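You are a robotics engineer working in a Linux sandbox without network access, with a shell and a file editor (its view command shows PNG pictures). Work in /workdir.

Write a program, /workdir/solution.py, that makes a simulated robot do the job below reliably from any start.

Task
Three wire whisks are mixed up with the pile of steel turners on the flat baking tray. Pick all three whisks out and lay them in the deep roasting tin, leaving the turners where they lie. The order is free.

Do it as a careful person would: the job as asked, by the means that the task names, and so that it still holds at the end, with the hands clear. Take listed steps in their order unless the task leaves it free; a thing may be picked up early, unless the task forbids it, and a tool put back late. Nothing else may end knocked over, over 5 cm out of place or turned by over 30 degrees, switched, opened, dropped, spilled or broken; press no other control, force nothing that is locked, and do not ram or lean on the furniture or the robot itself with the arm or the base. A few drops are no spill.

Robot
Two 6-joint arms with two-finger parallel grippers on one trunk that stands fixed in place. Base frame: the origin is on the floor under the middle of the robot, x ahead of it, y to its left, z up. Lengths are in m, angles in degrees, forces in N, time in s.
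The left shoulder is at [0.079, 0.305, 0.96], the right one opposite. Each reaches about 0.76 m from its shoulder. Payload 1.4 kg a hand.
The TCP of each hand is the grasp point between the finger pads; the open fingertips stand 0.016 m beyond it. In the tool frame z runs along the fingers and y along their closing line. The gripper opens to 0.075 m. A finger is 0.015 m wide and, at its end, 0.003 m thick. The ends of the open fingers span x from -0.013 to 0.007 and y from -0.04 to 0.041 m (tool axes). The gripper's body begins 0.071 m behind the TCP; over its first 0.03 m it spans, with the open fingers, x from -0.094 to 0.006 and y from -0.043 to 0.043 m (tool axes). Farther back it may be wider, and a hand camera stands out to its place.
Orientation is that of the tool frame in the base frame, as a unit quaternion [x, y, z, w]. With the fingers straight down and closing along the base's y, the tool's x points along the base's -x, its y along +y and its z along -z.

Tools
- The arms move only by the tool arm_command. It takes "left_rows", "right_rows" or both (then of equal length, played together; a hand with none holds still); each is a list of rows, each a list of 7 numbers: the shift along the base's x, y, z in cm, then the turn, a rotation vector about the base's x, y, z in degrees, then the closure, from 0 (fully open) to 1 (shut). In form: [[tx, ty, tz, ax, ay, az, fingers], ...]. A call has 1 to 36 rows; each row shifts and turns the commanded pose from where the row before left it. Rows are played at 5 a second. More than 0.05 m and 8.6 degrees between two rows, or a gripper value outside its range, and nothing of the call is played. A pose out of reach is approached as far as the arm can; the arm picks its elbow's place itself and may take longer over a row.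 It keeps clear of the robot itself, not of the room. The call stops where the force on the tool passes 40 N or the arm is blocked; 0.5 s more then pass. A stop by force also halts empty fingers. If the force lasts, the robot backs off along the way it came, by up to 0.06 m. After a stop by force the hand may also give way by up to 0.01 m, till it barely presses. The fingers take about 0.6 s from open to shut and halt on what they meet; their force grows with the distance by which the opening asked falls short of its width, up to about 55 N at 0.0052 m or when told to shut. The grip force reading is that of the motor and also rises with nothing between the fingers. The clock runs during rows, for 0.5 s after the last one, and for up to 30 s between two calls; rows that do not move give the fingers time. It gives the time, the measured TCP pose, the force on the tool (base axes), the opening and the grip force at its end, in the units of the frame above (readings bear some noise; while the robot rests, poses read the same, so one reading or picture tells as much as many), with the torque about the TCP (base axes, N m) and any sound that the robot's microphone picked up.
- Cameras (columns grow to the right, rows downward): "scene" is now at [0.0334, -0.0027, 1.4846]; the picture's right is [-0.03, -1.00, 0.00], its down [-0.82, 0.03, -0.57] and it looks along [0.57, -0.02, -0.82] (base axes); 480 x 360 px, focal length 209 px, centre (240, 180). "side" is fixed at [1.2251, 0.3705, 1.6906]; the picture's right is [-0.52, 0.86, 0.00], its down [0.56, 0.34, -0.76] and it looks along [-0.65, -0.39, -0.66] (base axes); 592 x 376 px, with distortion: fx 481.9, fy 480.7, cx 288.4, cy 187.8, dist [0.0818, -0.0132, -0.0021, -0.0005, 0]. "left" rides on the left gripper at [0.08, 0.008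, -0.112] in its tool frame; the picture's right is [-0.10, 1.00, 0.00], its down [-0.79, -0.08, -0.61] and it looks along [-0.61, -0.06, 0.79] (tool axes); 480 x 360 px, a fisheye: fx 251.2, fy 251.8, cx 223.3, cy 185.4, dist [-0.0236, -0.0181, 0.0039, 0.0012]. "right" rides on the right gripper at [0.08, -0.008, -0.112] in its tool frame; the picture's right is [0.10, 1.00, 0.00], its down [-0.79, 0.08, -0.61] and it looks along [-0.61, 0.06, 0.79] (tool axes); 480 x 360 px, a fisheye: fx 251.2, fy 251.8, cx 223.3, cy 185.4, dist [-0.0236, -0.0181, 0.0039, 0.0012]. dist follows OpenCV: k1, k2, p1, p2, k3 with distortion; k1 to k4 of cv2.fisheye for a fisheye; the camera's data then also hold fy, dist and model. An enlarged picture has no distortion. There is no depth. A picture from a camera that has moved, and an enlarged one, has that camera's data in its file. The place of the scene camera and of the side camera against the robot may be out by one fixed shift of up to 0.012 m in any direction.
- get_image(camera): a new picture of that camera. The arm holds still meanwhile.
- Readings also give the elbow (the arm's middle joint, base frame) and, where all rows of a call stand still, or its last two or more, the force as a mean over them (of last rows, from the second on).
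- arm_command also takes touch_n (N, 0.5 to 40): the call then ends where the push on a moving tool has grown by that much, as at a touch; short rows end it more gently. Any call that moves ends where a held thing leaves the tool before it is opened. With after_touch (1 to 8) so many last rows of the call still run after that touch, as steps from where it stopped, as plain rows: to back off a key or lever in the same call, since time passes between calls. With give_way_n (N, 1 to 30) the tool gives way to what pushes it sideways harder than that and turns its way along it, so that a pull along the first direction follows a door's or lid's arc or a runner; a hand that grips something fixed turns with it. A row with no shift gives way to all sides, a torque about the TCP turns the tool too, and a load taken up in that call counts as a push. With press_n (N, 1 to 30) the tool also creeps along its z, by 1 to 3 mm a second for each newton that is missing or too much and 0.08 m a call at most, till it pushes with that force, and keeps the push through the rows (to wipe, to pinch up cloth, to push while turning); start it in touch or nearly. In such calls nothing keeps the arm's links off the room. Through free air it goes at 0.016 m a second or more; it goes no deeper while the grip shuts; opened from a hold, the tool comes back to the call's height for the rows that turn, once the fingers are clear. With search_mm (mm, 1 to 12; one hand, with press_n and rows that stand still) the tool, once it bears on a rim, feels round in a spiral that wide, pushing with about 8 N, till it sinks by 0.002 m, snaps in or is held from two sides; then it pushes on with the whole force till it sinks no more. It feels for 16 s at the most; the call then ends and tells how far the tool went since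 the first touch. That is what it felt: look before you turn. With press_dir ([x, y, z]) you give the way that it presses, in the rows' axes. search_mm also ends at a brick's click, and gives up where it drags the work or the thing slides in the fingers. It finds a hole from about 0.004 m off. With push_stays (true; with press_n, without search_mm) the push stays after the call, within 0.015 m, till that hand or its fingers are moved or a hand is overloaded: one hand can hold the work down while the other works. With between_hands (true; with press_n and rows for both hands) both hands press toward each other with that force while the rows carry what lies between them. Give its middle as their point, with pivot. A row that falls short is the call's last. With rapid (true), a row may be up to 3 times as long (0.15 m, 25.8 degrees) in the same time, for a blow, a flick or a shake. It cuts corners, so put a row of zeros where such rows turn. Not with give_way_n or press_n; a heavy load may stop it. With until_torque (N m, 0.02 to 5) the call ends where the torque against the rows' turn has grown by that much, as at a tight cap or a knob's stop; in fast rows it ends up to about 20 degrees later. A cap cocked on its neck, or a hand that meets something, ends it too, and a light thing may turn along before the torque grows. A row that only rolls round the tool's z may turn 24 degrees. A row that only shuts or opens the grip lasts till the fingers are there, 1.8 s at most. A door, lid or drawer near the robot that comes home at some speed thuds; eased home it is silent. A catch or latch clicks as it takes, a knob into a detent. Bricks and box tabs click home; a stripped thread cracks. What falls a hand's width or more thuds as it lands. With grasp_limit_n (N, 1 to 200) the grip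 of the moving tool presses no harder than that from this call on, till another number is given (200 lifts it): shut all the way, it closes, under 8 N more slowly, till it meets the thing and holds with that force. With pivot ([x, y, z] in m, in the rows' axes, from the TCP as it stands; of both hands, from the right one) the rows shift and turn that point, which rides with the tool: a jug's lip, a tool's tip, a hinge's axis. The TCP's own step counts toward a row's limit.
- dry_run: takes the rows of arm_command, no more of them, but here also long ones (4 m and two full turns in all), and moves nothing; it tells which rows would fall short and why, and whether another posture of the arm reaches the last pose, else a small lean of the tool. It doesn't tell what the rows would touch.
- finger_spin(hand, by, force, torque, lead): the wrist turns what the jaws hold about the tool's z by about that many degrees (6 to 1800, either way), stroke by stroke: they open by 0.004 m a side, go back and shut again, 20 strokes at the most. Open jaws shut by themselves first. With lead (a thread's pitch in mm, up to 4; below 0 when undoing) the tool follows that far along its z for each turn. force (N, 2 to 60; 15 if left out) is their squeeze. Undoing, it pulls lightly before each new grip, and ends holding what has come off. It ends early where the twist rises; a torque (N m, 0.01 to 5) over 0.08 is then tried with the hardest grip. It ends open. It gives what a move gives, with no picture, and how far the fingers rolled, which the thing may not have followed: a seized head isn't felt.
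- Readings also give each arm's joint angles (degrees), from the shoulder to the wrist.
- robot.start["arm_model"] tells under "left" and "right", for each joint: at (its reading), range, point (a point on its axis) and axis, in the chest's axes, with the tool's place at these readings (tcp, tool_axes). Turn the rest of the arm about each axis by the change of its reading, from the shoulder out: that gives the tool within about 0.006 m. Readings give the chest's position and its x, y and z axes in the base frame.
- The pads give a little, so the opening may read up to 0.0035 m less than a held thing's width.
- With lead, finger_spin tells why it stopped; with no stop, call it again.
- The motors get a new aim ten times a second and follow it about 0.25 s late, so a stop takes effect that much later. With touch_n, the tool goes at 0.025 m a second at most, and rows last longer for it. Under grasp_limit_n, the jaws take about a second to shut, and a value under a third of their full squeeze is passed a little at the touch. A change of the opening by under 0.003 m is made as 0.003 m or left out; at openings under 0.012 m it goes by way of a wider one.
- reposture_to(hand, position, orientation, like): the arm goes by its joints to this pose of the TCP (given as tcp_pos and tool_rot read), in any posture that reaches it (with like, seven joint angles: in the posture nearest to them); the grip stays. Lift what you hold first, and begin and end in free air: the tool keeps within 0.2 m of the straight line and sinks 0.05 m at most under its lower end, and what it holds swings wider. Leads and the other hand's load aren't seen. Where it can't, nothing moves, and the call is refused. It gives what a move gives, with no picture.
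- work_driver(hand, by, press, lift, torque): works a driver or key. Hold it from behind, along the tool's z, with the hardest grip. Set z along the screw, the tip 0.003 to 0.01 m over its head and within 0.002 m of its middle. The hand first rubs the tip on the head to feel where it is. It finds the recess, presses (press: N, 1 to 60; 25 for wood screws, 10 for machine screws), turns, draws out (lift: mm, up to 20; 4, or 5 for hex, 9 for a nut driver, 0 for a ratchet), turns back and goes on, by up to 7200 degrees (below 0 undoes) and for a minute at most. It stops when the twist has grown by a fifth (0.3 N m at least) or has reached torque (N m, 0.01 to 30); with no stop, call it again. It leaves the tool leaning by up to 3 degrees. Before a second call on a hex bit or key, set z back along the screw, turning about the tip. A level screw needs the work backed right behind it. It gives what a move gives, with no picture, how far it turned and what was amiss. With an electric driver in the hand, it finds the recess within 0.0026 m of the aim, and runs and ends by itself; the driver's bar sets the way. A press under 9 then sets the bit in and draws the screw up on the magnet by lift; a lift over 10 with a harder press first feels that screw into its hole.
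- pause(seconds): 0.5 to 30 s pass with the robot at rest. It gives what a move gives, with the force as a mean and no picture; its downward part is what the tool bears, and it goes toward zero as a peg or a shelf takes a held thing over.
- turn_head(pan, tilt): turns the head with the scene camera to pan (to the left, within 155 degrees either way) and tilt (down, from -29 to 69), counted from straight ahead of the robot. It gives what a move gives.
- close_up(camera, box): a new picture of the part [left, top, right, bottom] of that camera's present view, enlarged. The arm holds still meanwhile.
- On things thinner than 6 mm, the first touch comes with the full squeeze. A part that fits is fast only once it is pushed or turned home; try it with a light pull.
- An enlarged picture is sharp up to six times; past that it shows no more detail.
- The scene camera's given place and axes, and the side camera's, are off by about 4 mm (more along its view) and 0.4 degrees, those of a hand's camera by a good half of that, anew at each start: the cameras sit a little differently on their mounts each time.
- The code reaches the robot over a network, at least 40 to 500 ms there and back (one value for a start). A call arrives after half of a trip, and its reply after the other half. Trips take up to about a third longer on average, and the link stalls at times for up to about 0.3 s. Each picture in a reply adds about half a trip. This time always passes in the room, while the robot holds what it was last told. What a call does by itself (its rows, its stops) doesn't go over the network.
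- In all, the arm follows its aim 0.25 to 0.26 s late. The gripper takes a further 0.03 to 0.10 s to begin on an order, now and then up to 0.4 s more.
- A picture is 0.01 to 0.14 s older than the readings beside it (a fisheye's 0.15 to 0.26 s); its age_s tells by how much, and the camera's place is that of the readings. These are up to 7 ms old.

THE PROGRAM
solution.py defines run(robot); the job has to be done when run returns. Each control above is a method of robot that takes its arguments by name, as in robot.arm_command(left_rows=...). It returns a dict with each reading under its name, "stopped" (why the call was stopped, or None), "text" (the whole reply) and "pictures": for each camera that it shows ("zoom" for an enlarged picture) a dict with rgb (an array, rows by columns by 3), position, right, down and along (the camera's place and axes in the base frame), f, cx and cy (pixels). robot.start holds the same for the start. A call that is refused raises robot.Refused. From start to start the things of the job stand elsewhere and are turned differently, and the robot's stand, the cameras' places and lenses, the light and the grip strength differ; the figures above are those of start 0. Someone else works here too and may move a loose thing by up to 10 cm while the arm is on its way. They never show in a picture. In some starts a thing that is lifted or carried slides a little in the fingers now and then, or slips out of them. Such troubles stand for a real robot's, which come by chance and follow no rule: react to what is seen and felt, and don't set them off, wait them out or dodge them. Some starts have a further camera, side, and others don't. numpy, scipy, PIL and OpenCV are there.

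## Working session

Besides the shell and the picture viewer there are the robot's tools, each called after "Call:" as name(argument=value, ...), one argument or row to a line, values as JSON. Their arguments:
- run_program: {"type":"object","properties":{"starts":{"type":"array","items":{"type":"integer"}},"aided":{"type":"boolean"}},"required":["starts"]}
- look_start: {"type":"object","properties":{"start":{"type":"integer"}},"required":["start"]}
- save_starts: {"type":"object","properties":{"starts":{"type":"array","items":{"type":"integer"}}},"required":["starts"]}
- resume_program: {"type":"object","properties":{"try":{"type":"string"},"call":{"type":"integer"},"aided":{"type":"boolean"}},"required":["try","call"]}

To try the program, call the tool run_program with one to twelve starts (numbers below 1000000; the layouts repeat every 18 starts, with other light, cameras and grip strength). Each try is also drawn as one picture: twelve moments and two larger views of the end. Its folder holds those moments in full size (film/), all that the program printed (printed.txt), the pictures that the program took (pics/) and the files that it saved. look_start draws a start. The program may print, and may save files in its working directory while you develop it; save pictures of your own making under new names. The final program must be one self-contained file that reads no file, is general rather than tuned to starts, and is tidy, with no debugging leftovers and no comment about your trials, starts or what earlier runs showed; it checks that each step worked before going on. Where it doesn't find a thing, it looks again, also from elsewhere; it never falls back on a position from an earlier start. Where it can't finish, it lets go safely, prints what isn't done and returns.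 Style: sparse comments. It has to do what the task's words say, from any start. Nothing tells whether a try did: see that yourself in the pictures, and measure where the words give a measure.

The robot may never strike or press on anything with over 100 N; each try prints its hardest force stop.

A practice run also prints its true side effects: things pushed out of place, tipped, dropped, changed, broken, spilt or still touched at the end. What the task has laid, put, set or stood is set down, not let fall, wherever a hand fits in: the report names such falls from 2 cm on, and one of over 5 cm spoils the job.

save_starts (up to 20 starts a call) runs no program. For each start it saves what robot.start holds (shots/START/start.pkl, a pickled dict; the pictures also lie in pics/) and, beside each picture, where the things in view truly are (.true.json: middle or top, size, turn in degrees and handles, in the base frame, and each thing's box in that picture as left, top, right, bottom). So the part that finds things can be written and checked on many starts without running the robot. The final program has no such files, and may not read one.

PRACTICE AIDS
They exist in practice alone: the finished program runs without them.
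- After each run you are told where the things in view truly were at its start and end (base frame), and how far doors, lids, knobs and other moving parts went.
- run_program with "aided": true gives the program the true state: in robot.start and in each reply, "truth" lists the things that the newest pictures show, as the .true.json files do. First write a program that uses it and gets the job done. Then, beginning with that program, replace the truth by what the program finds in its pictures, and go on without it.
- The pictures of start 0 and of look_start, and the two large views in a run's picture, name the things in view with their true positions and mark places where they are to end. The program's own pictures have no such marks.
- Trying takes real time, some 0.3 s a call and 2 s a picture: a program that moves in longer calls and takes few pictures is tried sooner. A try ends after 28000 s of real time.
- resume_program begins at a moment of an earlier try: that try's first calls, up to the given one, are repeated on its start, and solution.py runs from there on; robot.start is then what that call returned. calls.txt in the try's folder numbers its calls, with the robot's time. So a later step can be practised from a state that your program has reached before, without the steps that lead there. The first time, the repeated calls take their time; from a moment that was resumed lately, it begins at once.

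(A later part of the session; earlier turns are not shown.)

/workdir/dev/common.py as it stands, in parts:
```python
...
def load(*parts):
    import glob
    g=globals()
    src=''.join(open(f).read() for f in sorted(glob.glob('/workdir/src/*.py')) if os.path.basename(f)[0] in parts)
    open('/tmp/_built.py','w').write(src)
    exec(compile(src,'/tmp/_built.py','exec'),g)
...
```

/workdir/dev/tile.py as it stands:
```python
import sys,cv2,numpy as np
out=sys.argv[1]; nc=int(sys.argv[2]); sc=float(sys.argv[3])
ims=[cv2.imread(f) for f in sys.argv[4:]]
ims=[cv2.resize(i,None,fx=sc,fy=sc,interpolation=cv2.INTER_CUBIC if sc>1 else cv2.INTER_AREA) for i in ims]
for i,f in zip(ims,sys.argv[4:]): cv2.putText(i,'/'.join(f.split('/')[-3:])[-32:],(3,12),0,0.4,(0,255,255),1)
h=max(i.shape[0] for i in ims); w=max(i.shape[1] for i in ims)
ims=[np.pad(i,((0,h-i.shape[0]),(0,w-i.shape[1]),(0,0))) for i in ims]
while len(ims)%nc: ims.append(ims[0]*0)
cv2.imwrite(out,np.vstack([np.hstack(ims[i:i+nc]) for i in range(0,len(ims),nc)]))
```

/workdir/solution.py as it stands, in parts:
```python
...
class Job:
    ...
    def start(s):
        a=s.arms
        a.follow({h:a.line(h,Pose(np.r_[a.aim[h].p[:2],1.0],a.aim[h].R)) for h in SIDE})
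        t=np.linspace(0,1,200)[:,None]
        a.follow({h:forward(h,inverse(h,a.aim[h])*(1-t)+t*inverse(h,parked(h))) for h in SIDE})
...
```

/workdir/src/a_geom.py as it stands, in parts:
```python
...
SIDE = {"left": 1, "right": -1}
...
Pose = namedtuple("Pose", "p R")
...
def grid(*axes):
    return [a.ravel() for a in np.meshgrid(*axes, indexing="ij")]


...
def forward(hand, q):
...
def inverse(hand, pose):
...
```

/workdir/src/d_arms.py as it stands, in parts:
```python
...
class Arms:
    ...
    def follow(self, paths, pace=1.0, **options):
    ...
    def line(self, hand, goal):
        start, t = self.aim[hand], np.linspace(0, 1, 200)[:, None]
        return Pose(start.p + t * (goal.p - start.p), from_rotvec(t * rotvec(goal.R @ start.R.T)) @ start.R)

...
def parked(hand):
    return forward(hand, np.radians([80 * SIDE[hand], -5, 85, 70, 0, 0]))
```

Call:
run_program(
  starts=[1],
  aided=true,
)

```text
start 1: the program ran to its end; ended at 329 s after 128 calls; force stops 0; side effects: whisk was dropped, not set down; whisk was let fall 9 cm into its place; picture: runs/005_start1/film.png
truly, at the start (base frame, m): whisk middle [0.641, 0.101, 0.895], turned -87.0 degrees; sheet top [0.542, -0.331, 0.864], turned -45.0 degrees; whisk middle [0.549, 0.093, 0.9], turned -90.0 degrees; whisk middle [0.444, 0.102, 0.896], turned -86.0 degrees; roasting tin middle [0.542, -0.331, 0.885], turned -45.0 degrees; turner middle [0.555, 0.192, 0.87], turned 0.0 degrees; turner middle [0.555, 0.102, 0.87], turned -180.0 degrees; baking tray middle [0.565, 0.103, 0.87], turned 0.0 degrees; turner middle [0.555, 0.012, 0.87], turned 0.0 degrees
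truly, at the end (base frame, m): whisk middle [0.696, 0.097, 0.894], turned -103.0 degrees; sheet top [0.542, -0.331, 0.864], turned -45.0 degrees; whisk middle [0.453, -0.036, 0.89], turned 12.0 degrees; whisk middle [0.628, -0.034, 0.882], turned 93.0 degrees
left off mm [ -1.   -0.3 -14. ] lag [ -1.   -0.3 -14. ] deg [ 0.4  1.2 -0. ] F [6.8, -2.7, -0.4] w 0.0 41.8
t280 SETBACK empty t: 279.9
left_tcp_pos: [0.6344, 0.1727, 0.9651]
left_tool_rot: [0.737, 0.606, 0.128, 0.272]
left_wrist_force: [6.8, -2.7, -0.4]
left_wrist_torque: [0.04, 0.0, 0.09]
left_grip_width: 0.0
left_grip_force: 41.8
left_joint angles: [15.1, 43.4, 0.0, 56.5, 45.6, 84.1, -84.3]
left_elbow: [0.2551, 0.248, 1.152]
right_tcp_pos: [0.1141, -0.6069, 1.0947]
right_tool_rot: [0.621, 0.74, -0.164, 0.2]
right_wrist_force: [0.9, -0.3, 0.1]
right_wrist_torque: [-0.03, -0.02, -0.03]
right_grip_width: 0.0501
right_grip_force: 0.2
right_joint angles: [-80.2, -4.6, 0.0, 84.6, 70.0, 89.6, -0.1]
right_elbow: [0.06, -0.2987, 1.2231]
left joints allow a turn about the tool's z of: [30.0, -50.0]
chest position: [-0.0, 0.0, 0.9602]
chest axes: [[1.0, 0.0, 0.0], [0.0, 1.0, 0.0], [0.0, 0.0, 1.0]]
head pan, tilt: [-15.8, 57.2]
t291 scene (0.542, -0.331, np.float64(-0.7853981633974483)) [([0.69, 0.097, 0.894], -100, 0), ([0.453, -0.036, 0.89], 12, 87), ([0.625, -0.034, 0.882], -88, 10)]
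t305 hover seen (array([0., 0., 0.]), array([0., 0., 0.]))
t308 down left off mm [2.  0.1 6.3] lag [-1.8  0.6  8. ] deg [-0.2 -0.6  0.1] F [-7.5, 2.6, 0.5] w 0.0498 0.1
t312 settled left off mm [ 1.  -0.9  3. ] lag [ 4.  -1.4 21. ] deg [-0.1 -0.4 -0.4] F [0.0, -1.4, 2.0] w 0.0497 0.2
t312 around seen (array([ 1., -3.,  2.]), array([0. , 0.3, 0.2]))
t314 shut left off mm [ 0.4  0.5 -4. ] lag [ 3.4 -0.  14. ] deg [ 0.5  0.3 -0.3] F [-3.9, 2.7, 1.8] w 0.0 46.1
t317 lifted left off mm [ 2.7  1.5 -8.5] lag [ 2.7  1.5 -8.5] deg [-0.   0.2 -0.6] F [-0.4, 0.0, -0.5] w 0.0 46.8
t317 SETBACK empty t: 316.8
left_tcp_pos: [0.6341, 0.1586, 0.9667]
left_tool_rot: [0.723, 0.601, 0.217, 0.262]
left_wrist_force: [-0.4, 0.0, -0.5]
left_wrist_torque: [-0.02, -0.07, -0.01]
left_grip_width: 0.0
left_grip_force: 46.8
left_joint angles: [19.7, 40.4, 0.0, 65.5, 34.7, 95.8, -82.8]
left_elbow: [0.2399, 0.236, 1.1608]
right_tcp_pos: [0.114, -0.6068, 1.0948]
right_tool_rot: [0.621, 0.74, -0.164, 0.2]
right_wrist_force: [1.1, 0.2, -1.1]
right_wrist_torque: [-0.07, 0.01, -0.01]
right_grip_width: 0.0501
right_grip_force: 0.0
right_joint angles: [-80.2, -4.6, 0.0, 84.6, 70.0, 89.6, -0.1]
right_elbow: [0.06, -0.2987, 1.2231]
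left joints allow a turn about the tool's z of: [30.0, -200.0]
chest position: [-0.0, 0.0, 0.9602]
chest axes: [[1.0, 0.0, 0.0], [0.0, 1.0, 0.0], [0.0, 0.0, 1.0]]
head pan, tilt: [-15.8, 57.2]
```

```bash
cd /workdir; cut -c1-220 $(ls -d runs/*|tail -1)/printed.txt | head -70
```

```text
t7 scene (0.542, -0.331, np.float64(-0.7853981633974483)) [([0.641, 0.101, 0.895], -87, 7), ([0.547, 0.083, 0.9], -90, 3), ([0.444, 0.102, 0.896], -86, 3)]
t19 hover seen (array([0., 0., 0.]), array([0., 0., 0.]))
t22 down left off mm [ 1.  -0.2  0.1] lag [ 0.3 -1.6  5.1] deg [-0.1 -0.1 -0.2] F [0.7, -0.9, 1.8] w 0.0501 0.1
t22 settled left off mm [ 1.  -0.2  0.1] lag [ 0.3 -1.6  5.1] deg [-0.1 -0.1 -0.2] F [0.7, -0.9, 1.8] w 0.0501 0.1
t22 around seen (array([ 0., -1., -0.]), array([0. , 0.2, 0.1]))
t25 shut left off mm [ 1.3 -0.  -0.2] lag [ 0.6 -1.4  4.8] deg [-0.1 -0.1 -0.2] F [0.4, -0.3, 1.8] w 0.0185 59.4
t27 lifted left off mm [ -2.1   3.  -11.4] lag [ -2.1   3.  -11.4] deg [ 0.9  1.8 -0.2] F [0.5, 0.2, -2.9] w 0.0185 59.8
t27 held seen (array([ 1., -1., -4.]), array([ 0. , -0.2,  2. ]))
t36 offer left off mm [-4.   1.  -6.9] lag [-4.   1.  -6.9] deg [1.3 1.8 0.7] F [-4.1, 1.0, -0.4] w 0.0185 60.2
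t36 offered seen None
t46 facing seen None
t46 SETBACK lost t: 45.6
left_tcp_pos: [0.4726, 0.0082, 0.9833]
left_tool_rot: [-0.12, 0.819, -0.557, 0.067]
left_wrist_force: [-3.1, 0.3, 0.4]
left_wrist_torque: [0.03, 0.12, 0.02]
left_grip_width: 0.0185
left_grip_force: 59.6
left_joint angles: [17.5, 28.5, 0.0, 99.7, -1.7, 38.6, 61.5]
left_elbow: [0.1991, 0.2561, 1.1919]
right_tcp_pos: [0.4087, -0.0352, 1.0325]
right_tool_rot: [-0.085, 0.949, 0.276, 0.124]
right_wrist_force: [0.3, -0.2, 2.1]
right_wrist_torque: [0.02, 0.02, 0.06]
right_grip_width: 0.0601
right_grip_force: 0.2
right_joint angles: [26.4, 22.1, 0.0, 72.0, 59.3, 66.1, 21.8]
right_elbow: [0.1671, -0.2473, 1.205]
right joints allow a turn about the tool's z of: [90.0, -140.0]
chest position: [-0.0, 0.0, 0.9602]
chest axes: [[1.0, 0.0, 0.0], [0.0, 1.0, 0.0], [0.0, 0.0, 1.0]]
head pan, tilt: [-15.8, 57.2]
t67 scene (0.542, -0.331, np.float64(-0.7853981633974483)) [([0.652, 0.104, 0.894], -91, 7), ([0.542, 0.08, 0.9], -89, 3), ([0.533, 0.041, 0.925], -137, 15)]
t79 hover seen (array([0., 0., 0.]), array([0., 0., 0.]))
t82 down left off mm [-1.5  0.6 -2.4] lag [-0.1  1.7  5.5] deg [ 0.1  0.5 -0.1] F [-2.9, 1.4, 1.0] w 0.0504 0.0
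t82 settled left off mm [-1.5  0.6 -2.4] lag [-0.1  1.7  5.5] deg [ 0.1  0.5 -0.1] F [-2.9, 1.4, 1.0] w 0.0504 0.0
t82 around seen (array([-1.,  2., -2.]), array([-0. ,  0.1, -0.1]))
t85 shut left off mm [-1.   0.3 -4.2] lag [0.4 1.4 3.7] deg [ 0.3  0.5 -0.2] F [1.8, 0.0, 1.8] w 0.0183 59.7
t87 lifted left off mm [ -4.7   3.  -15.8] lag [ -4.7   3.  -15.8] deg [ 1.3  2.8 -0.1] F [0.0, -0.6, -2.9] w 0.0166 59.7
t87 held seen (array([-2., -1., 39.]), array([ -0.7,   1.1, -14.4]))
t97 offer left off mm [-1.1  1.4 -3. ] lag [-1.1  1.4 -3. ] deg [1.  1.1 0.6] F [-0.5, -0.1, 0.8] w 0.0166 59.8
t97 offered seen None
t107 facing seen None
t107 SETBACK lost t: 106.7
left_tcp_pos: [0.4749, 0.0081, 0.986]
left_tool_rot: [-0.165, 0.808, -0.547, 0.141]
left_wrist_force: [-0.6, -0.8, 1.2]
left_wrist_torque: [0.04, 0.09, 0.03]
left_grip_width: 0.0166
left_grip_force: 60.4
left_joint angles: [19.1, 22.8, 0.0, 109.2, -13.4, 48.8, 67.2]
left_elbow: [0.1759, 0.2601, 1.2031]
right_tcp_pos: [0.4117, -0.0348, 1.0347]
right_tool_rot: [-0.085, 0.948, 0.277, 0.13]
right_wrist_force: [-1.7, -0.1, 1.1]
right_wrist_torque: [0.03, 0.08, 0.08]
right_grip_width: 0.0601
right_grip_force: 0.0
right_joint angles: [26.3, 22.1, 0.0, 71.7, 58.8, 66.3, 21.9]
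right_elbow: [0.1672, -0.247, 1.2051]
right joints allow a turn about the tool's z of: [90.0, -140.0]
chest position: [-0.0, 0.0, 0.9602]
chest axes: [[1.0, 0.0, 0.0], [0.0, 1.0, 0.0], [0.0, 0.0, 1.0]]
head pan, tilt: [-15.8, 57.2]
t128 scene (0.542, -0.331, np.float64(-0.7853981633974483)) [([0.662, 0.101, 0.893], -90, 1), ([0.453, -0.036, 0.89], 12, 87), ([0.61, 0.001, 0.886], -90, 9)]
t141 hover seen (array([0., 0., 0.]), array([0., 0., 0.]))
t144 down left off mm [3.6 0.3 5.7] lag [0.  2.9 8.5] deg [-0.2 -0.9 -0.1] F [3.3, -0.2, 1.6] w 0.0497 0.1
t146 settled left off mm [ 1.2 -0.7 -2.4] lag [ 4.8  2.5 10.4] deg [ 0.1 -0.4 -0. ] F [3.8, -0.1, 1.6] w 0.0495 0.2
t146 around seen (array([-2., -1., -3.]), array([0.2, 1.8, 1. ]))
t149 shut left off mm [ 3.3 -1.4 -0.1] lag [ 6.9  1.8 12.7] deg [ 0.  -1.  -0.2] F [0.3, -0.2, 1.1] w 0.0 42.0
```

```bash
cd /workdir && R=runs/005_start1; head -36 $R/calls.txt | tr '\n' ';'; python3 - <<'E'
import pickle
L=pickle.load(open('/workdir/runs/005_start1/log.pkl','rb'))
for e in L['pics'][:22]: print(e['file'],e['tag'],[(t['centre'],t['yaw'],t['tilt'],t['foot_top_z']) for t in e['truth'] if t['name']=='whisk'])
print([(m[0],len(m[2].get('left_rows',m[2].get('right_rows')))) for m in L['moves'][:20]])
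E
python3 dev/tile.py dev/t.png 4 0.9 $(ls $R/pics/*.png | tail -n +5 | grep -v scene | head -16)
```

```text
1 1.8 s arm_command;2 6.7 s arm_command;3 7.2 s get_image;4 8.0 s close_up;5 8.7 s close_up;6 17.4 s arm_command;7 19.2 s arm_command;8 19.6 s get_image;9 22.0 s arm_command;10 22.6 s get_image;11 24.6 s arm_command;12 26.9 s arm_command;13 27.4 s get_image;14 35.9 s arm_command;15 36.4 s get_image;16 44.0 s arm_command;17 45.6 s arm_command;18 46.0 s get_image;19 48.0 s arm_command;20 56.3 s arm_command;21 57.5 s arm_command;22 59.3 s arm_command;23 66.7 s arm_command;24 67.2 s get_image;25 68.0 s close_up;26 68.7 s close_up;27 77.6 s arm_command;28 79.3 s arm_command;29 79.8 s get_image;30 82.3 s arm_command;31 82.8 s get_image;32 84.8 s arm_command;33 87.4 s arm_command;34 88.0 s get_image;35 97.3 s arm_command;36 97.8 s get_image;003_scene.png survey [([0.641, 0.101, 0.895], -87.0, 7, [0.862, 0.928]), ([0.547, 0.083, 0.9], -90.0, 3, [0.871, 0.929]), ([0.444, 0.102, 0.896], -86.0, 3, [0.863, 0.928])]
004_zoom.png survey [([0.641, 0.101, 0.895], -87.0, 7, [0.862, 0.928]), ([0.546, 0.082, 0.9], -90.0, 2, [0.871, 0.929]), ([0.444, 0.102, 0.896], -86.0, 3, [0.863, 0.928])]
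005_zoom.png survey [([0.641, 0.101, 0.895], -87.0, 7, [0.862, 0.928]), ([0.547, 0.081, 0.9], -90.0, 2, [0.87, 0.929]), ([0.444, 0.102, 0.896], -86.0, 3, [0.863, 0.928])]
008_left.png hover [([0.641, 0.101, 0.895], -87.0, 7, [0.862, 0.928]), ([0.546, 0.079, 0.9], -90.0, 2, [0.87, 0.929]), ([0.444, 0.102, 0.896], -86.0, 3, [0.863, 0.928])]
010_left.png around [([0.641, 0.101, 0.895], -87.0, 7, [0.862, 0.928]), ([0.546, 0.079, 0.9], -90.0, 2, [0.87, 0.929]), ([0.444, 0.102, 0.896], -86.0, 3, [0.863, 0.928])]
013_left.png held [([0.641, 0.101, 0.895], -87.0, 7, [0.862, 0.928]), ([0.546, 0.079, 0.9], -90.0, 2, [0.87, 0.929]), ([0.423, 0.11, 0.981], -86.0, 0, [0.953, 1.009])]
015_left.png offered [([0.641, 0.101, 0.895], -87.0, 7, [0.862, 0.928]), ([0.546, 0.079, 0.9], -90.0, 2, [0.87, 0.929]), ([0.501, 0.016, 0.99], 10.0, 81, [0.952, 1.028])]
018_right.png facing [([0.641, 0.101, 0.895], -87.0, 7, [0.862, 0.928]), ([0.546, 0.079, 0.9], -90.0, 2, [0.87, 0.929]), ([0.502, 0.017, 0.99], 10.0, 81, [0.952, 1.028])]
024_scene.png survey [([0.652, 0.104, 0.894], -91.0, 7, [0.861, 0.928]), ([0.542, 0.08, 0.9], -89.0, 3, [0.87, 0.929]), ([0.533, 0.041, 0.925], 43.0, 165, [0.859, 0.99])]
025_zoom.png survey [([0.652, 0.104, 0.894], -91.0, 7, [0.861, 0.928]), ([0.542, 0.08, 0.9], -89.0, 3, [0.87, 0.929]), ([0.533, 0.041, 0.925], 43.0, 165, [0.859, 0.99])]
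026_zoom.png survey [([0.652, 0.104, 0.894], -91.0, 7, [0.861, 0.928]), ([0.542, 0.08, 0.9], -89.0, 3, [0.87, 0.929]), ([0.533, 0.041, 0.925], 43.0, 165, [0.859, 0.99])]
029_left.png hover [([0.652, 0.104, 0.894], -91.0, 7, [0.861, 0.928]), ([0.542, 0.08, 0.9], -89.0, 3, [0.87, 0.929]), ([0.533, 0.041, 0.925], 43.0, 165, [0.859, 0.99])]
031_left.png around [([0.652, 0.104, 0.894], -91.0, 7, [0.861, 0.928]), ([0.542, 0.08, 0.9], -89.0, 3, [0.87, 0.929]), ([0.533, 0.041, 0.925], 43.0, 165, [0.859, 0.99])]
034_left.png held [([0.655, 0.104, 0.894], -93.0, 7, [0.861, 0.928]), ([0.514, 0.101, 0.976], -91.0, 16, [0.934, 1.018]), ([0.552, 0.064, 0.964], 44.0, 143, [0.853, 1.075])]
036_left.png offered [([0.662, 0.101, 0.893], -90.0, 1, [0.864, 0.922]), ([0.509, 0.016, 0.994], 8.0, 101, [0.949, 1.038]), ([0.608, 0.002, 0.886], 89.0, 171, [0.836, 0.936])]
039_right.png facing [([0.662, 0.101, 0.893], -90.0, 1, [0.864, 0.922]), ([0.509, 0.016, 0.993], 8.0, 101, [0.949, 1.037]), ([0.608, 0.002, 0.886], 89.0, 171, [0.836, 0.936])]
045_scene.png survey [([0.662, 0.101, 0.893], -90.0, 1, [0.864, 0.922]), ([0.453, -0.036, 0.89], 12.0, 87, [0.848, 0.932]), ([0.61, 0.001, 0.886], 90.0, 171, [0.836, 0.936])]
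046_zoom.png survey [([0.662, 0.101, 0.893], -90.0, 1, [0.864, 0.922]), ([0.453, -0.036, 0.89], 12.0, 87, [0.848, 0.932]), ([0.61, 0.001, 0.886], 90.0, 171, [0.836, 0.936])]
047_zoom.png survey [([0.662, 0.101, 0.893], -90.0, 1, [0.864, 0.922]), ([0.453, -0.036, 0.89], 12.0, 87, [0.848, 0.932]), ([0.61, 0.001, 0.886], 90.0, 171, [0.836, 0.936])]
050_left.png hover [([0.662, 0.101, 0.893], -90.0, 1, [0.864, 0.922]), ([0.453, -0.036, 0.89], 12.0, 87, [0.848, 0.932]), ([0.61, 0.001, 0.886], 90.0, 171, [0.836, 0.936])]
054_left.png around [([0.666, 0.099, 0.893], -88.0, 1, [0.864, 0.922]), ([0.453, -0.036, 0.89], 12.0, 87, [0.848, 0.932]), ([0.62, -0.027, 0.883], 91.0, 174, [0.84, 0.926])]
059_scene.png survey [([0.673, 0.099, 0.893], -91.0, 0, [0.865, 0.922]), ([0.453, -0.036, 0.89], 12.0, 87, [0.848, 0.932]), ([0.622, -0.027, 0.881], 92.0, 170, [0.831, 0.93])]
[(1, 5), (2, 19), (6, 33), (7, 4), (9, 6), (11, 3), (12, 7), (14, 32), (16, 31), (17, 3), (19, 3), (20, 36), (21, 1), (22, 3), (23, 32), (27, 34), (28, 4), (30, 6), (32, 3), (33, 8)]
```

View /workdir/dev/t.png

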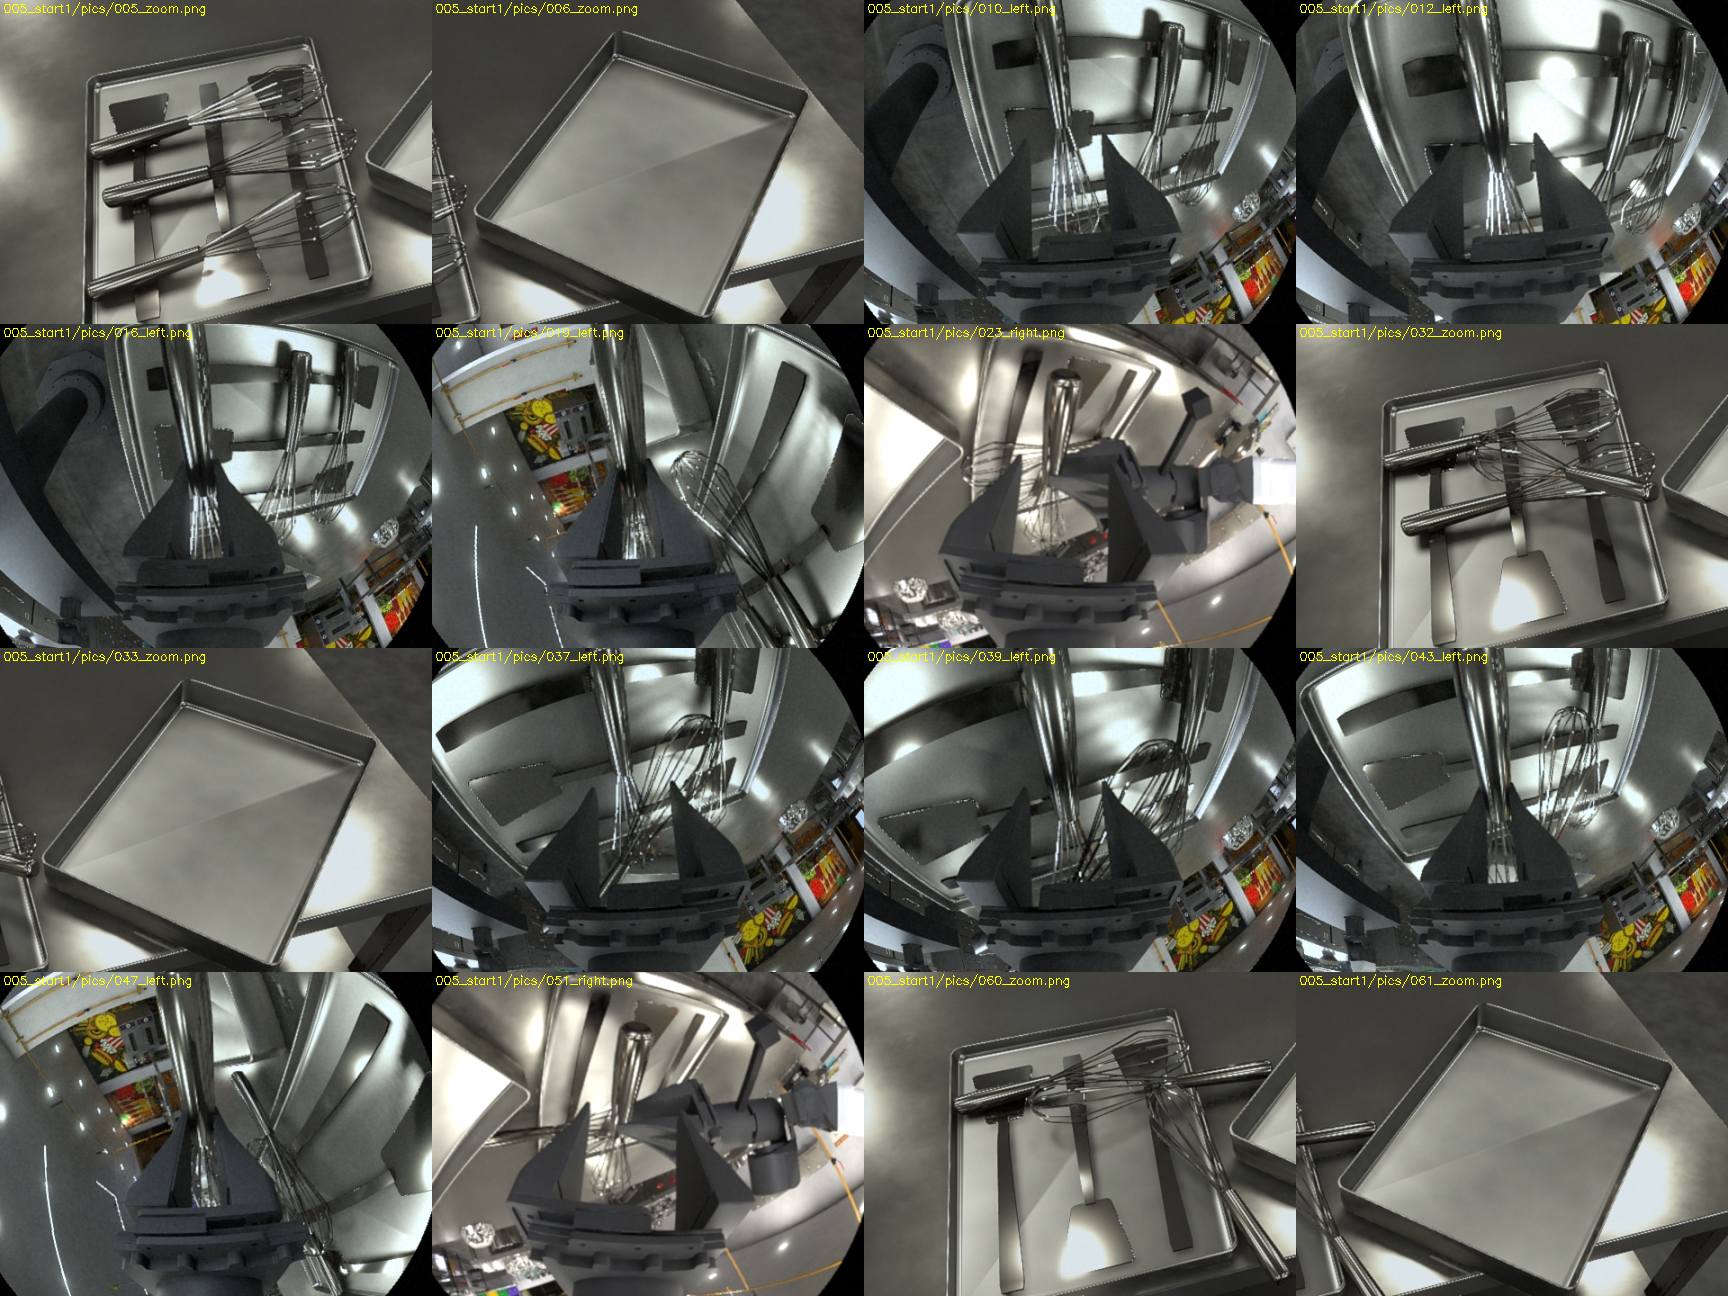

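```bash
cd /workdir && cat > src/b1_view.py <<'E'
# ---------------------------------------------------------------- pictures

def sample(image, uv):
    """Bilinear values of an image at pixel places of any shape; zero beyond its border."""
    flat = np.ascontiguousarray(uv, np.float32).reshape(-1, uv.shape[-2], 2)
    parts = [cv2.remap(image, flat[i:i + 30000], None, cv2.INTER_LINEAR) for i in range(0, len(flat), 30000)]
    return np.concatenate(parts).reshape(uv.shape[:-1] + image.shape[2:])


def blur(image, sigma):
    return cv2.GaussianBlur(image, (0, 0), sigma)


def gradient(image):
    return cv2.Scharr(image, -1, 1, 0) / 32, cv2.Scharr(image, -1, 0, 1) / 32


def grey(rgb):
    return np.sqrt(rgb.astype(np.float32).mean(-1) + 8) * 20


class Camera:
    def __init__(self, picture):
        self.position = np.array(picture["position"], float)
        self.axes = np.array([picture["right"], picture["down"], picture["along"]], float)
        self.focal = np.array([picture["f"], picture.get("fy", picture["f"])])
        self.centre = np.array([picture["cx"], picture["cy"]])
        self.fisheye = picture["dist"] if picture.get("model") == "fisheye" else None

    def project(self, points):
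        local = (points - self.position) @ self.axes.T
        if self.fisheye is None:
            scale = 1 / np.maximum(local[..., 2], 0.01)
        else:
            off_axis = np.hypot(local[..., 0], local[..., 1]) + 1e-9
            angle = np.arctan2(off_axis, local[..., 2])
            scale = angle * np.polyval([*self.fisheye[::-1], 1], np.minimum(angle, 1.6)**2) / off_axis
        return local[..., :2] * scale[..., None] * self.focal + self.centre


def enlarged(robot, name, whole, region, focal):
    """One sharp picture of a region, stitched from close-ups: its camera, grey values and where it is filled."""
    height, width = whole["rgb"].shape[:2]
    size = np.array([width, height])
    camera = Camera(whole)
    zoom = min(focal / whole["f"], 6)
    uv = camera.project(region)
    uv = uv[((uv > 0) & (uv < size)).all(1)]
    if not len(uv):
        return None
    low, high = uv.min(0), uv.max(0)
    tile = size / zoom
    counts = np.maximum(np.ceil((high - low - 0.06 * tile) / (0.94 * tile)), 1).astype(int)
    starts = [np.linspace(a, b - t, n) if n > 1 else [(a + b - t) / 2] for a, b, t, n in zip(low, high, tile, counts)]
    corners = np.clip(np.stack(grid(*starts), -1), 0, size - tile)
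    camera.focal, camera.centre = np.full(2, whole["f"] * zoom), (camera.centre - corners.min(0)) * zoom
    canvas = tuple(int(n) for n in (np.ptp(corners, axis=0) + tile) * zoom)
    total, weights = np.zeros((2,) + canvas[::-1], np.float32)
    for corner in corners:
        if not ((uv > corner) & (uv < corner + tile)).all(1).any():
            continue
        part = robot.close_up(camera=name, box=[float(v) for v in (*corner, *(corner + tile))])["pictures"]["zoom"]
        scale = camera.focal[0] / part["f"]
        shift = camera.centre - scale * np.array([part["cx"], part["cy"]])
        matrix = np.array([[scale, 0, shift[0]], [0, scale, shift[1]]])
        values = grey(part["rgb"])
        weight = np.outer(*(np.clip(np.minimum(np.arange(n), np.arange(n)[::-1]) - 1, 0, 20) for n in values.shape))
        weight = cv2.warpAffine(weight.astype(np.float32), matrix, canvas)
        total += weight * cv2.warpAffine(values, matrix, canvas, flags=cv2.INTER_CUBIC, borderMode=cv2.BORDER_REPLICATE)
        weights += weight
    return camera, total / np.maximum(weights, 1e-6), weights > 0


E
cat > dev/recorder.py <<'E'
import pickle
class Recorder:
    def __init__(s,robot):
        s._r=robot; s.start=robot.start; s.Refused=robot.Refused; s.log=[]; s.tag=''; s.guess=None; s.n=0; s.state=None; s.moves=[]
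    def __getattr__(s,name):
        f=getattr(s._r,name)
        def call(**kw):
            r=f(**kw); s.n+=1
            if 'left_tcp_pos' in r: s.state={k:v for k,v in r.items() if k not in('pictures','truth')}; s.moves.append((s.n,name,kw,s.state,r.get('truth')))
            for cam,pic in r.get('pictures',{}).items():
                s.log.append(dict(n=s.n,tag=s.tag,cam=kw.get('camera',cam),box=kw.get('box'),zoom=cam=='zoom',pic={k:v for k,v in pic.items() if k!='rgb'},truth=r.get('truth'),state=s.state,guess=None if s.guess is None else tuple(s.guess)))
            return r
        return call
    def save(s): pickle.dump(dict(pics=s.log,moves=s.moves,start_truth=s.start.get('truth')),open('log.pkl','wb'))
E
cat > dev/e_data.py <<'E'
def run(robot):
    rec=Recorder(robot); a=Arms(rec)
    a.follow({h:a.line(h,Pose(np.r_[a.aim[h].p[:2],1.0],a.aim[h].R)) for h in SIDE})
    t=np.linspace(0,1,200)[:,None]
    a.follow({h:forward(h,inverse(h,a.aim[h])*(1-t)+t*inverse(h,parked(h))) for h in SIDE})
    whole=rec.get_image(camera='scene')['pictures']['scene']
    region=np.stack(grid(np.linspace(.28,.98,15),np.linspace(-.63,.7,28),[.885]),-1)
    cam,g,m=enlarged(rec,'scene',whole,region,800)
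    pickle.dump((cam.__dict__,g.astype(np.float16),m),open('mosaic.pkl','wb'))
    rec.save()
E
cat src/a_geom.py src/b1_view.py src/c_plan.py src/d_arms.py dev/recorder.py dev/e_data.py > solution.py
```

```text
(no output)
```

Call:
run_program(
  starts=[0,2,3,4,5,7,8,9,10,11,14,17],
  aided=true,
)

```text
start 0: the program ran to its end; ended at 9 s after 11 calls; force stops 0; side effects: none; picture: runs/006_start0/film.png
truly, at the start (base frame, m): whisk middle [0.591, 0.277, 0.895], turned -87.0 degrees; sheet top [0.632, -0.172, 0.864], turned -148.0 degrees; whisk middle [0.499, 0.27, 0.9], turned -90.0 degrees; whisk middle [0.394, 0.278, 0.896], turned -86.0 degrees; turner middle [0.505, 0.278, 0.87], turned -180.0 degrees; turner middle [0.505, 0.368, 0.87], turned 0.0 degrees; baking tray middle [0.515, 0.279, 0.87], turned 0.0 degrees; turner middle [0.505, 0.188, 0.87], turned 0.0 degrees; roasting tin middle [0.632, -0.172, 0.885], turned -148.0 degrees
truly, at the end (base frame, m): whisk middle [0.591, 0.277, 0.895], turned -87.0 degrees; sheet top [0.632, -0.172, 0.864], turned -148.0 degrees; whisk middle [0.496, 0.258, 0.9], turned -90.0 degrees; whisk middle [0.394, 0.278, 0.896], turned -86.0 degrees

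start 2: the program ran to its end; ended at 8 s after 11 calls; force stops 0; side effects: none; picture: runs/006_start2/film.png
truly, at the start (base frame, m): whisk middle [0.564, 0.268, 0.895], turned -86.0 degrees; sheet top [0.595, -0.157, 0.864], turned -94.0 degrees; whisk middle [0.475, 0.262, 0.9], turned -90.0 degrees; whisk middle [0.369, 0.27, 0.896], turned -86.0 degrees; turner middle [0.481, 0.27, 0.87], turned -180.0 degrees; baking tray middle [0.491, 0.271, 0.87], turned 0.0 degrees; turner middle [0.481, 0.36, 0.87], turned 0.0 degrees; turner middle [0.481, 0.18, 0.87], turned 0.0 degrees; roasting tin middle [0.595, -0.157, 0.885], turned -94.0 degrees
truly, at the end (base frame, m): whisk middle [0.564, 0.268, 0.895], turned -86.0 degrees; sheet top [0.595, -0.157, 0.864], turned -94.0 degrees; whisk middle [0.476, 0.261, 0.9], turned -90.0 degrees; whisk middle [0.369, 0.27, 0.896], turned -86.0 degrees

start 3: the program ran to its end; ended at 10 s after 15 calls; force stops 0; side effects: none; picture: runs/006_start3/film.png
truly, at the start (base frame, m): whisk middle [0.64, 0.098, 0.895], turned -87.0 degrees; sheet top [0.539, -0.267, 0.864], turned -168.0 degrees; whisk middle [0.55, 0.09, 0.9], turned -90.0 degrees; whisk middle [0.444, 0.099, 0.896], turned -86.0 degrees; roasting tin middle [0.539, -0.267, 0.885], turned -168.0 degrees; turner middle [0.555, 0.189, 0.87], turned 0.0 degrees; turner middle [0.555, 0.099, 0.87], turned -180.0 degrees; baking tray middle [0.565, 0.1, 0.87], turned 0.0 degrees; turner middle [0.555, 0.009, 0.87], turned 0.0 degrees
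truly, at the end (base frame, m): whisk middle [0.641, 0.098, 0.895], turned -87.0 degrees; sheet top [0.539, -0.267, 0.864], turned -168.0 degrees; whisk middle [0.547, 0.076, 0.9], turned -90.0 degrees; whisk middle [0.444, 0.099, 0.896], turned -86.0 degrees

start 4: the program ran to its end; ended at 10 s after 11 calls; force stops 0; side effects: none; picture: runs/006_start4/film.png
truly, at the start (base frame, m): whisk middle [0.591, 0.225, 0.895], turned -87.0 degrees; sheet top [0.691, -0.137, 0.864], turned -7.0 degrees; whisk middle [0.499, 0.218, 0.9], turned -90.0 degrees; whisk middle [0.393, 0.226, 0.896], turned -85.0 degrees; turner middle [0.505, 0.226, 0.87], turned -180.0 degrees; turner middle [0.505, 0.316, 0.87], turned 0.0 degrees; baking tray middle [0.515, 0.227, 0.87], turned 0.0 degrees; roasting tin middle [0.691, -0.137, 0.885], turned -7.0 degrees; turner middle [0.505, 0.136, 0.87], turned 0.0 degrees
truly, at the end (base frame, m): whisk middle [0.591, 0.225, 0.895], turned -87.0 degrees; sheet top [0.691, -0.137, 0.864], turned -7.0 degrees; whisk middle [0.496, 0.203, 0.9], turned -90.0 degrees; whisk middle [0.393, 0.226, 0.896], turned -86.0 degrees

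start 5: the program ran to its end; ended at 11 s after 15 calls; force stops 0; side effects: none; picture: runs/006_start5/film.png
truly, at the start (base frame, m): whisk middle [0.591, 0.305, 0.895], turned -87.0 degrees; sheet top [0.553, -0.125, 0.864], turned 166.0 degrees; whisk middle [0.499, 0.297, 0.9], turned -90.0 degrees; whisk middle [0.394, 0.306, 0.896], turned -86.0 degrees; turner middle [0.505, 0.306, 0.87], turned -180.0 degrees; baking tray middle [0.515, 0.307, 0.87], turned 0.0 degrees; turner middle [0.505, 0.396, 0.87], turned 0.0 degrees; turner middle [0.505, 0.216, 0.87], turned 0.0 degrees; roasting tin middle [0.553, -0.125, 0.885], turned 166.0 degrees
truly, at the end (base frame, m): whisk middle [0.591, 0.305, 0.895], turned -87.0 degrees; sheet top [0.553, -0.125, 0.864], turned 166.0 degrees; whisk middle [0.496, 0.283, 0.9], turned -90.0 degrees; whisk middle [0.394, 0.306, 0.896], turned -86.0 degrees

start 7: the program ran to its end; ended at 9 s after 11 calls; force stops 0; side effects: none; picture: runs/006_start7/film.png
truly, at the start (base frame, m): whisk middle [0.591, 0.485, 0.895], turned -87.0 degrees; sheet top [0.676, 0.116, 0.864], turned 13.0 degrees; whisk middle [0.498, 0.474, 0.9], turned -90.0 degrees; whisk middle [0.393, 0.486, 0.896], turned -85.0 degrees; turner middle [0.505, 0.486, 0.87], turned -180.0 degrees; turner middle [0.505, 0.576, 0.87], turned 0.0 degrees; baking tray middle [0.515, 0.487, 0.87], turned 0.0 degrees; turner middle [0.505, 0.396, 0.87], turned 0.0 degrees
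truly, at the end (base frame, m): whisk middle [0.591, 0.485, 0.895], turned -87.0 degrees; sheet top [0.676, 0.116, 0.864], turned 13.0 degrees; whisk middle [0.496, 0.463, 0.9], turned -90.0 degrees; whisk middle [0.393, 0.486, 0.896], turned -86.0 degrees

start 8: the program crashed; ended at 0 s after 1 calls; force stops 0; side effects: none; picture: runs/006_start8/film.png
truly, at the start (base frame, m): whisk middle [0.591, 0.264, 0.895], turned -87.0 degrees; sheet top [0.532, -0.218, 0.864], turned -57.0 degrees; whisk middle [0.499, 0.257, 0.9], turned -90.0 degrees; whisk middle [0.394, 0.265, 0.896], turned -86.0 degrees; turner middle [0.505, 0.265, 0.87], turned -180.0 degrees; turner middle [0.505, 0.355, 0.87], turned 0.0 degrees; roasting tin middle [0.532, -0.218, 0.885], turned -57.0 degrees; baking tray middle [0.515, 0.266, 0.87], turned 0.0 degrees; turner middle [0.505, 0.175, 0.87], turned 0.0 degrees
truly, at the end (base frame, m): whisk middle [0.591, 0.264, 0.895], turned -87.0 degrees; sheet top [0.532, -0.218, 0.864], turned -57.0 degrees; whisk middle [0.499, 0.256, 0.9], turned -90.0 degrees; whisk middle [0.394, 0.265, 0.896], turned -86.0 degrees; turner middle [0.505, 0.265, 0.87], turned -180.0 degrees; turner middle [0.505, 0.355, 0.87], turned 0.0 degrees; roasting tin middle [0.532, -0.218, 0.885], turned -57.0 degrees; baking tray middle [0.515, 0.266, 0.87], turned 0.0 degrees; turner middle [0.505, 0.175, 0.87], turned 0.0 degrees
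Traceback (most recent call last):
  File "solution.py", line 540, in run
    a.follow({h:a.line(h,Pose(np.r_[a.aim[h].p[:2],1.0],a.aim[h].R)) for h in SIDE})
    ~~~~~~~~^^^^^^^^^^^^^^^^^^^^^^^^^^^^^^^^^^^^^^^^^^^^^^^^^^^^^^^^^^^^^^^^^^^^^^^^
  File "solution.py", line 494, in follow
    self.play(stops, **options)
    ~~~~~~~~~^^^^^^^^^^^^^^^^^^
  File "solution.py", line 479, in play
    self.reading = self.robot.arm_command(**rows, **options)
                   ~~~~~~~~~~~~~~~~~~~~~~^^^^^^^^^^^^^^^^^^^
  File "solution.py", line 531, in call
    r=f(**kw); s.n+=1
Refused: -0.0013333333333334085 is not a number from 0 to 1

start 9: the program crashed; ended at 0 s after 1 calls; force stops 0; side effects: none; picture: runs/006_start9/film.png
truly, at the start (base frame, m): whisk middle [0.641, 0.293, 0.895], turned -87.0 degrees; sheet top [0.689, -0.145, 0.864], turned -34.0 degrees; whisk middle [0.55, 0.285, 0.9], turned -90.0 degrees; whisk middle [0.444, 0.294, 0.896], turned -85.0 degrees; turner middle [0.555, 0.294, 0.87], turned -180.0 degrees; baking tray middle [0.565, 0.295, 0.87], turned 0.0 degrees; turner middle [0.555, 0.384, 0.87], turned 0.0 degrees; turner middle [0.555, 0.204, 0.87], turned 0.0 degrees; roasting tin middle [0.689, -0.145, 0.885], turned -34.0 degrees
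truly, at the end (base frame, m): whisk middle [0.641, 0.293, 0.895], turned -87.0 degrees; sheet top [0.689, -0.145, 0.864], turned -34.0 degrees; whisk middle [0.55, 0.285, 0.9], turned -90.0 degrees; whisk middle [0.444, 0.294, 0.896], turned -85.0 degrees; turner middle [0.555, 0.294, 0.87], turned -180.0 degrees; baking tray middle [0.565, 0.295, 0.87], turned 0.0 degrees; turner middle [0.555, 0.384, 0.87], turned 0.0 degrees; turner middle [0.555, 0.204, 0.87], turned 0.0 degrees; roasting tin middle [0.689, -0.145, 0.885], turned -34.0 degrees
Traceback (most recent call last):
  File "solution.py", line 540, in run
    a.follow({h:a.line(h,Pose(np.r_[a.aim[h].p[:2],1.0],a.aim[h].R)) for h in SIDE})
    ~~~~~~~~^^^^^^^^^^^^^^^^^^^^^^^^^^^^^^^^^^^^^^^^^^^^^^^^^^^^^^^^^^^^^^^^^^^^^^^^
  File "solution.py", line 494, in follow
    self.play(stops, **options)
    ~~~~~~~~~^^^^^^^^^^^^^^^^^^
  File "solution.py", line 479, in play
    self.reading = self.robot.arm_command(**rows, **options)
                   ~~~~~~~~~~~~~~~~~~~~~~^^^^^^^^^^^^^^^^^^^
  File "solution.py", line 531, in call
    r=f(**kw); s.n+=1
Refused: -0.0013333333333334085 is not a number from 0 to 1

start 10: the program crashed; ended at 0 s after 1 calls; force stops 0; side effects: none; picture: runs/006_start10/film.png
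truly, at the start (base frame, m): whisk middle [0.59, 0.457, 0.895], turned -87.0 degrees; sheet top [0.545, 0.02, 0.864], turned 82.0 degrees; whisk middle [0.499, 0.449, 0.9], turned -90.0 degrees; whisk middle [0.394, 0.458, 0.896], turned -86.0 degrees; turner middle [0.505, 0.368, 0.87], turned 0.0 degrees; turner middle [0.505, 0.458, 0.87], turned -180.0 degrees; baking tray middle [0.515, 0.459, 0.87], turned 0.0 degrees; roasting tin middle [0.545, 0.02, 0.885], turned 82.0 degrees; turner middle [0.505, 0.548, 0.87], turned 0.0 degrees
truly, at the end (base frame, m): whisk middle [0.59, 0.457, 0.895], turned -87.0 degrees; sheet top [0.545, 0.02, 0.864], turned 82.0 degrees; whisk middle [0.499, 0.449, 0.9], turned -90.0 degrees; whisk middle [0.394, 0.458, 0.896], turned -86.0 degrees; turner middle [0.505, 0.368, 0.87], turned 0.0 degrees; turner middle [0.505, 0.458, 0.87], turned -180.0 degrees; baking tray middle [0.515, 0.459, 0.87], turned 0.0 degrees; roasting tin middle [0.545, 0.02, 0.885], turned 82.0 degrees; turner middle [0.505, 0.548, 0.87], turned 0.0 degrees
Traceback (most recent call last):
  File "solution.py", line 540, in run
    a.follow({h:a.line(h,Pose(np.r_[a.aim[h].p[:2],1.0],a.aim[h].R)) for h in SIDE})
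    ~~~~~~~~^^^^^^^^^^^^^^^^^^^^^^^^^^^^^^^^^^^^^^^^^^^^^^^^^^^^^^^^^^^^^^^^^^^^^^^^
  File "solution.py", line 494, in follow
    self.play(stops, **options)
    ~~~~~~~~~^^^^^^^^^^^^^^^^^^
  File "solution.py", line 479, in play
    self.reading = self.robot.arm_command(**rows, **options)
                   ~~~~~~~~~~~~~~~~~~~~~~^^^^^^^^^^^^^^^^^^^
  File "solution.py", line 531, in call
    r=f(**kw); s.n+=1
Refused: -0.0013333333333334085 is not a number from 0 to 1

start 11: the program ran to its end; ended at 10 s after 12 calls; force stops 0; side effects: none; picture: runs/006_start11/film.png
truly, at the start (base frame, m): whisk middle [0.601, 0.119, 0.895], turned -87.0 degrees; sheet top [0.554, -0.29, 0.864], turned -86.0 degrees; whisk middle [0.509, 0.112, 0.9], turned -91.0 degrees; whisk middle [0.403, 0.12, 0.896], turned -86.0 degrees; turner middle [0.515, 0.12, 0.87], turned -180.0 degrees; turner middle [0.515, 0.21, 0.87], turned 0.0 degrees; roasting tin middle [0.554, -0.29, 0.885], turned -86.0 degrees; baking tray middle [0.525, 0.121, 0.87], turned 0.0 degrees; turner middle [0.515, 0.03, 0.87], turned 0.0 degrees
truly, at the end (base frame, m): whisk middle [0.601, 0.119, 0.895], turned -87.0 degrees; sheet top [0.554, -0.29, 0.864], turned -86.0 degrees; whisk middle [0.51, 0.111, 0.9], turned -90.0 degrees; whisk middle [0.403, 0.12, 0.896], turned -86.0 degrees

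start 14: the program crashed; ended at 0 s after 1 calls; force stops 0; side effects: none; picture: runs/006_start14/film.png
truly, at the start (base frame, m): whisk middle [0.591, 0.307, 0.895], turned -87.0 degrees; sheet top [0.545, -0.151, 0.864], turned -101.0 degrees; whisk middle [0.499, 0.299, 0.9], turned -90.0 degrees; whisk middle [0.394, 0.308, 0.896], turned -85.0 degrees; roasting tin middle [0.545, -0.151, 0.885], turned -101.0 degrees; turner middle [0.505, 0.308, 0.87], turned -180.0 degrees; baking tray middle [0.515, 0.309, 0.87], turned 0.0 degrees; turner middle [0.505, 0.398, 0.87], turned 0.0 degrees; turner middle [0.505, 0.218, 0.87], turned 0.0 degrees
truly, at the end (base frame, m): whisk middle [0.591, 0.307, 0.895], turned -87.0 degrees; sheet top [0.545, -0.151, 0.864], turned -101.0 degrees; whisk middle [0.499, 0.299, 0.9], turned -90.0 degrees; whisk middle [0.394, 0.308, 0.896], turned -85.0 degrees; roasting tin middle [0.545, -0.151, 0.885], turned -101.0 degrees; turner middle [0.505, 0.308, 0.87], turned -180.0 degrees; baking tray middle [0.515, 0.309, 0.87], turned 0.0 degrees; turner middle [0.505, 0.398, 0.87], turned 0.0 degrees; turner middle [0.505, 0.218, 0.87], turned 0.0 degrees
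Traceback (most recent call last):
  File "solution.py", line 540, in run
    a.follow({h:a.line(h,Pose(np.r_[a.aim[h].p[:2],1.0],a.aim[h].R)) for h in SIDE})
    ~~~~~~~~^^^^^^^^^^^^^^^^^^^^^^^^^^^^^^^^^^^^^^^^^^^^^^^^^^^^^^^^^^^^^^^^^^^^^^^^
  File "solution.py", line 494, in follow
    self.play(stops, **options)
    ~~~~~~~~~^^^^^^^^^^^^^^^^^^
  File "solution.py", line 479, in play
    self.reading = self.robot.arm_command(**rows, **options)
                   ~~~~~~~~~~~~~~~~~~~~~~^^^^^^^^^^^^^^^^^^^
  File "solution.py", line 531, in call
    r=f(**kw); s.n+=1
Refused: -0.0013333333333334085 is not a number from 0 to 1

start 17: the program crashed; ended at 0 s after 1 calls; force stops 0; side effects: none; picture: runs/006_start17/film.png
truly, at the start (base frame, m): whisk middle [0.591, 0.158, 0.895], turned -87.0 degrees; sheet top [0.5, -0.233, 0.864], turned 2.0 degrees; whisk middle [0.499, 0.15, 0.9], turned -90.0 degrees; whisk middle [0.394, 0.159, 0.896], turned -85.0 degrees; roasting tin middle [0.5, -0.233, 0.885], turned 2.0 degrees; turner middle [0.505, 0.249, 0.87], turned 0.0 degrees; turner middle [0.505, 0.159, 0.87], turned -180.0 degrees; baking tray middle [0.515, 0.16, 0.87], turned 0.0 degrees; turner middle [0.505, 0.069, 0.87], turned 0.0 degrees
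truly, at the end (base frame, m): whisk middle [0.591, 0.158, 0.895], turned -87.0 degrees; sheet top [0.5, -0.233, 0.864], turned 2.0 degrees; whisk middle [0.499, 0.15, 0.9], turned -90.0 degrees; whisk middle [0.394, 0.159, 0.896], turned -85.0 degrees; roasting tin middle [0.5, -0.233, 0.885], turned 2.0 degrees; turner middle [0.505, 0.249, 0.87], turned 0.0 degrees; turner middle [0.505, 0.159, 0.87], turned -180.0 degrees; baking tray middle [0.515, 0.16, 0.87], turned 0.0 degrees; turner middle [0.505, 0.069, 0.87], turned 0.0 degrees
Traceback (most recent call last):
  File "solution.py", line 540, in run
    a.follow({h:a.line(h,Pose(np.r_[a.aim[h].p[:2],1.0],a.aim[h].R)) for h in SIDE})
    ~~~~~~~~^^^^^^^^^^^^^^^^^^^^^^^^^^^^^^^^^^^^^^^^^^^^^^^^^^^^^^^^^^^^^^^^^^^^^^^^
  File "solution.py", line 494, in follow
    self.play(stops, **options)
    ~~~~~~~~~^^^^^^^^^^^^^^^^^^
  File "solution.py", line 479, in play
    self.reading = self.robot.arm_command(**rows, **options)
                   ~~~~~~~~~~~~~~~~~~~~~~^^^^^^^^^^^^^^^^^^^
  File "solution.py", line 531, in call
    r=f(**kw); s.n+=1
Refused: -0.0013333333333334085 is not a number from 0 to 1
```

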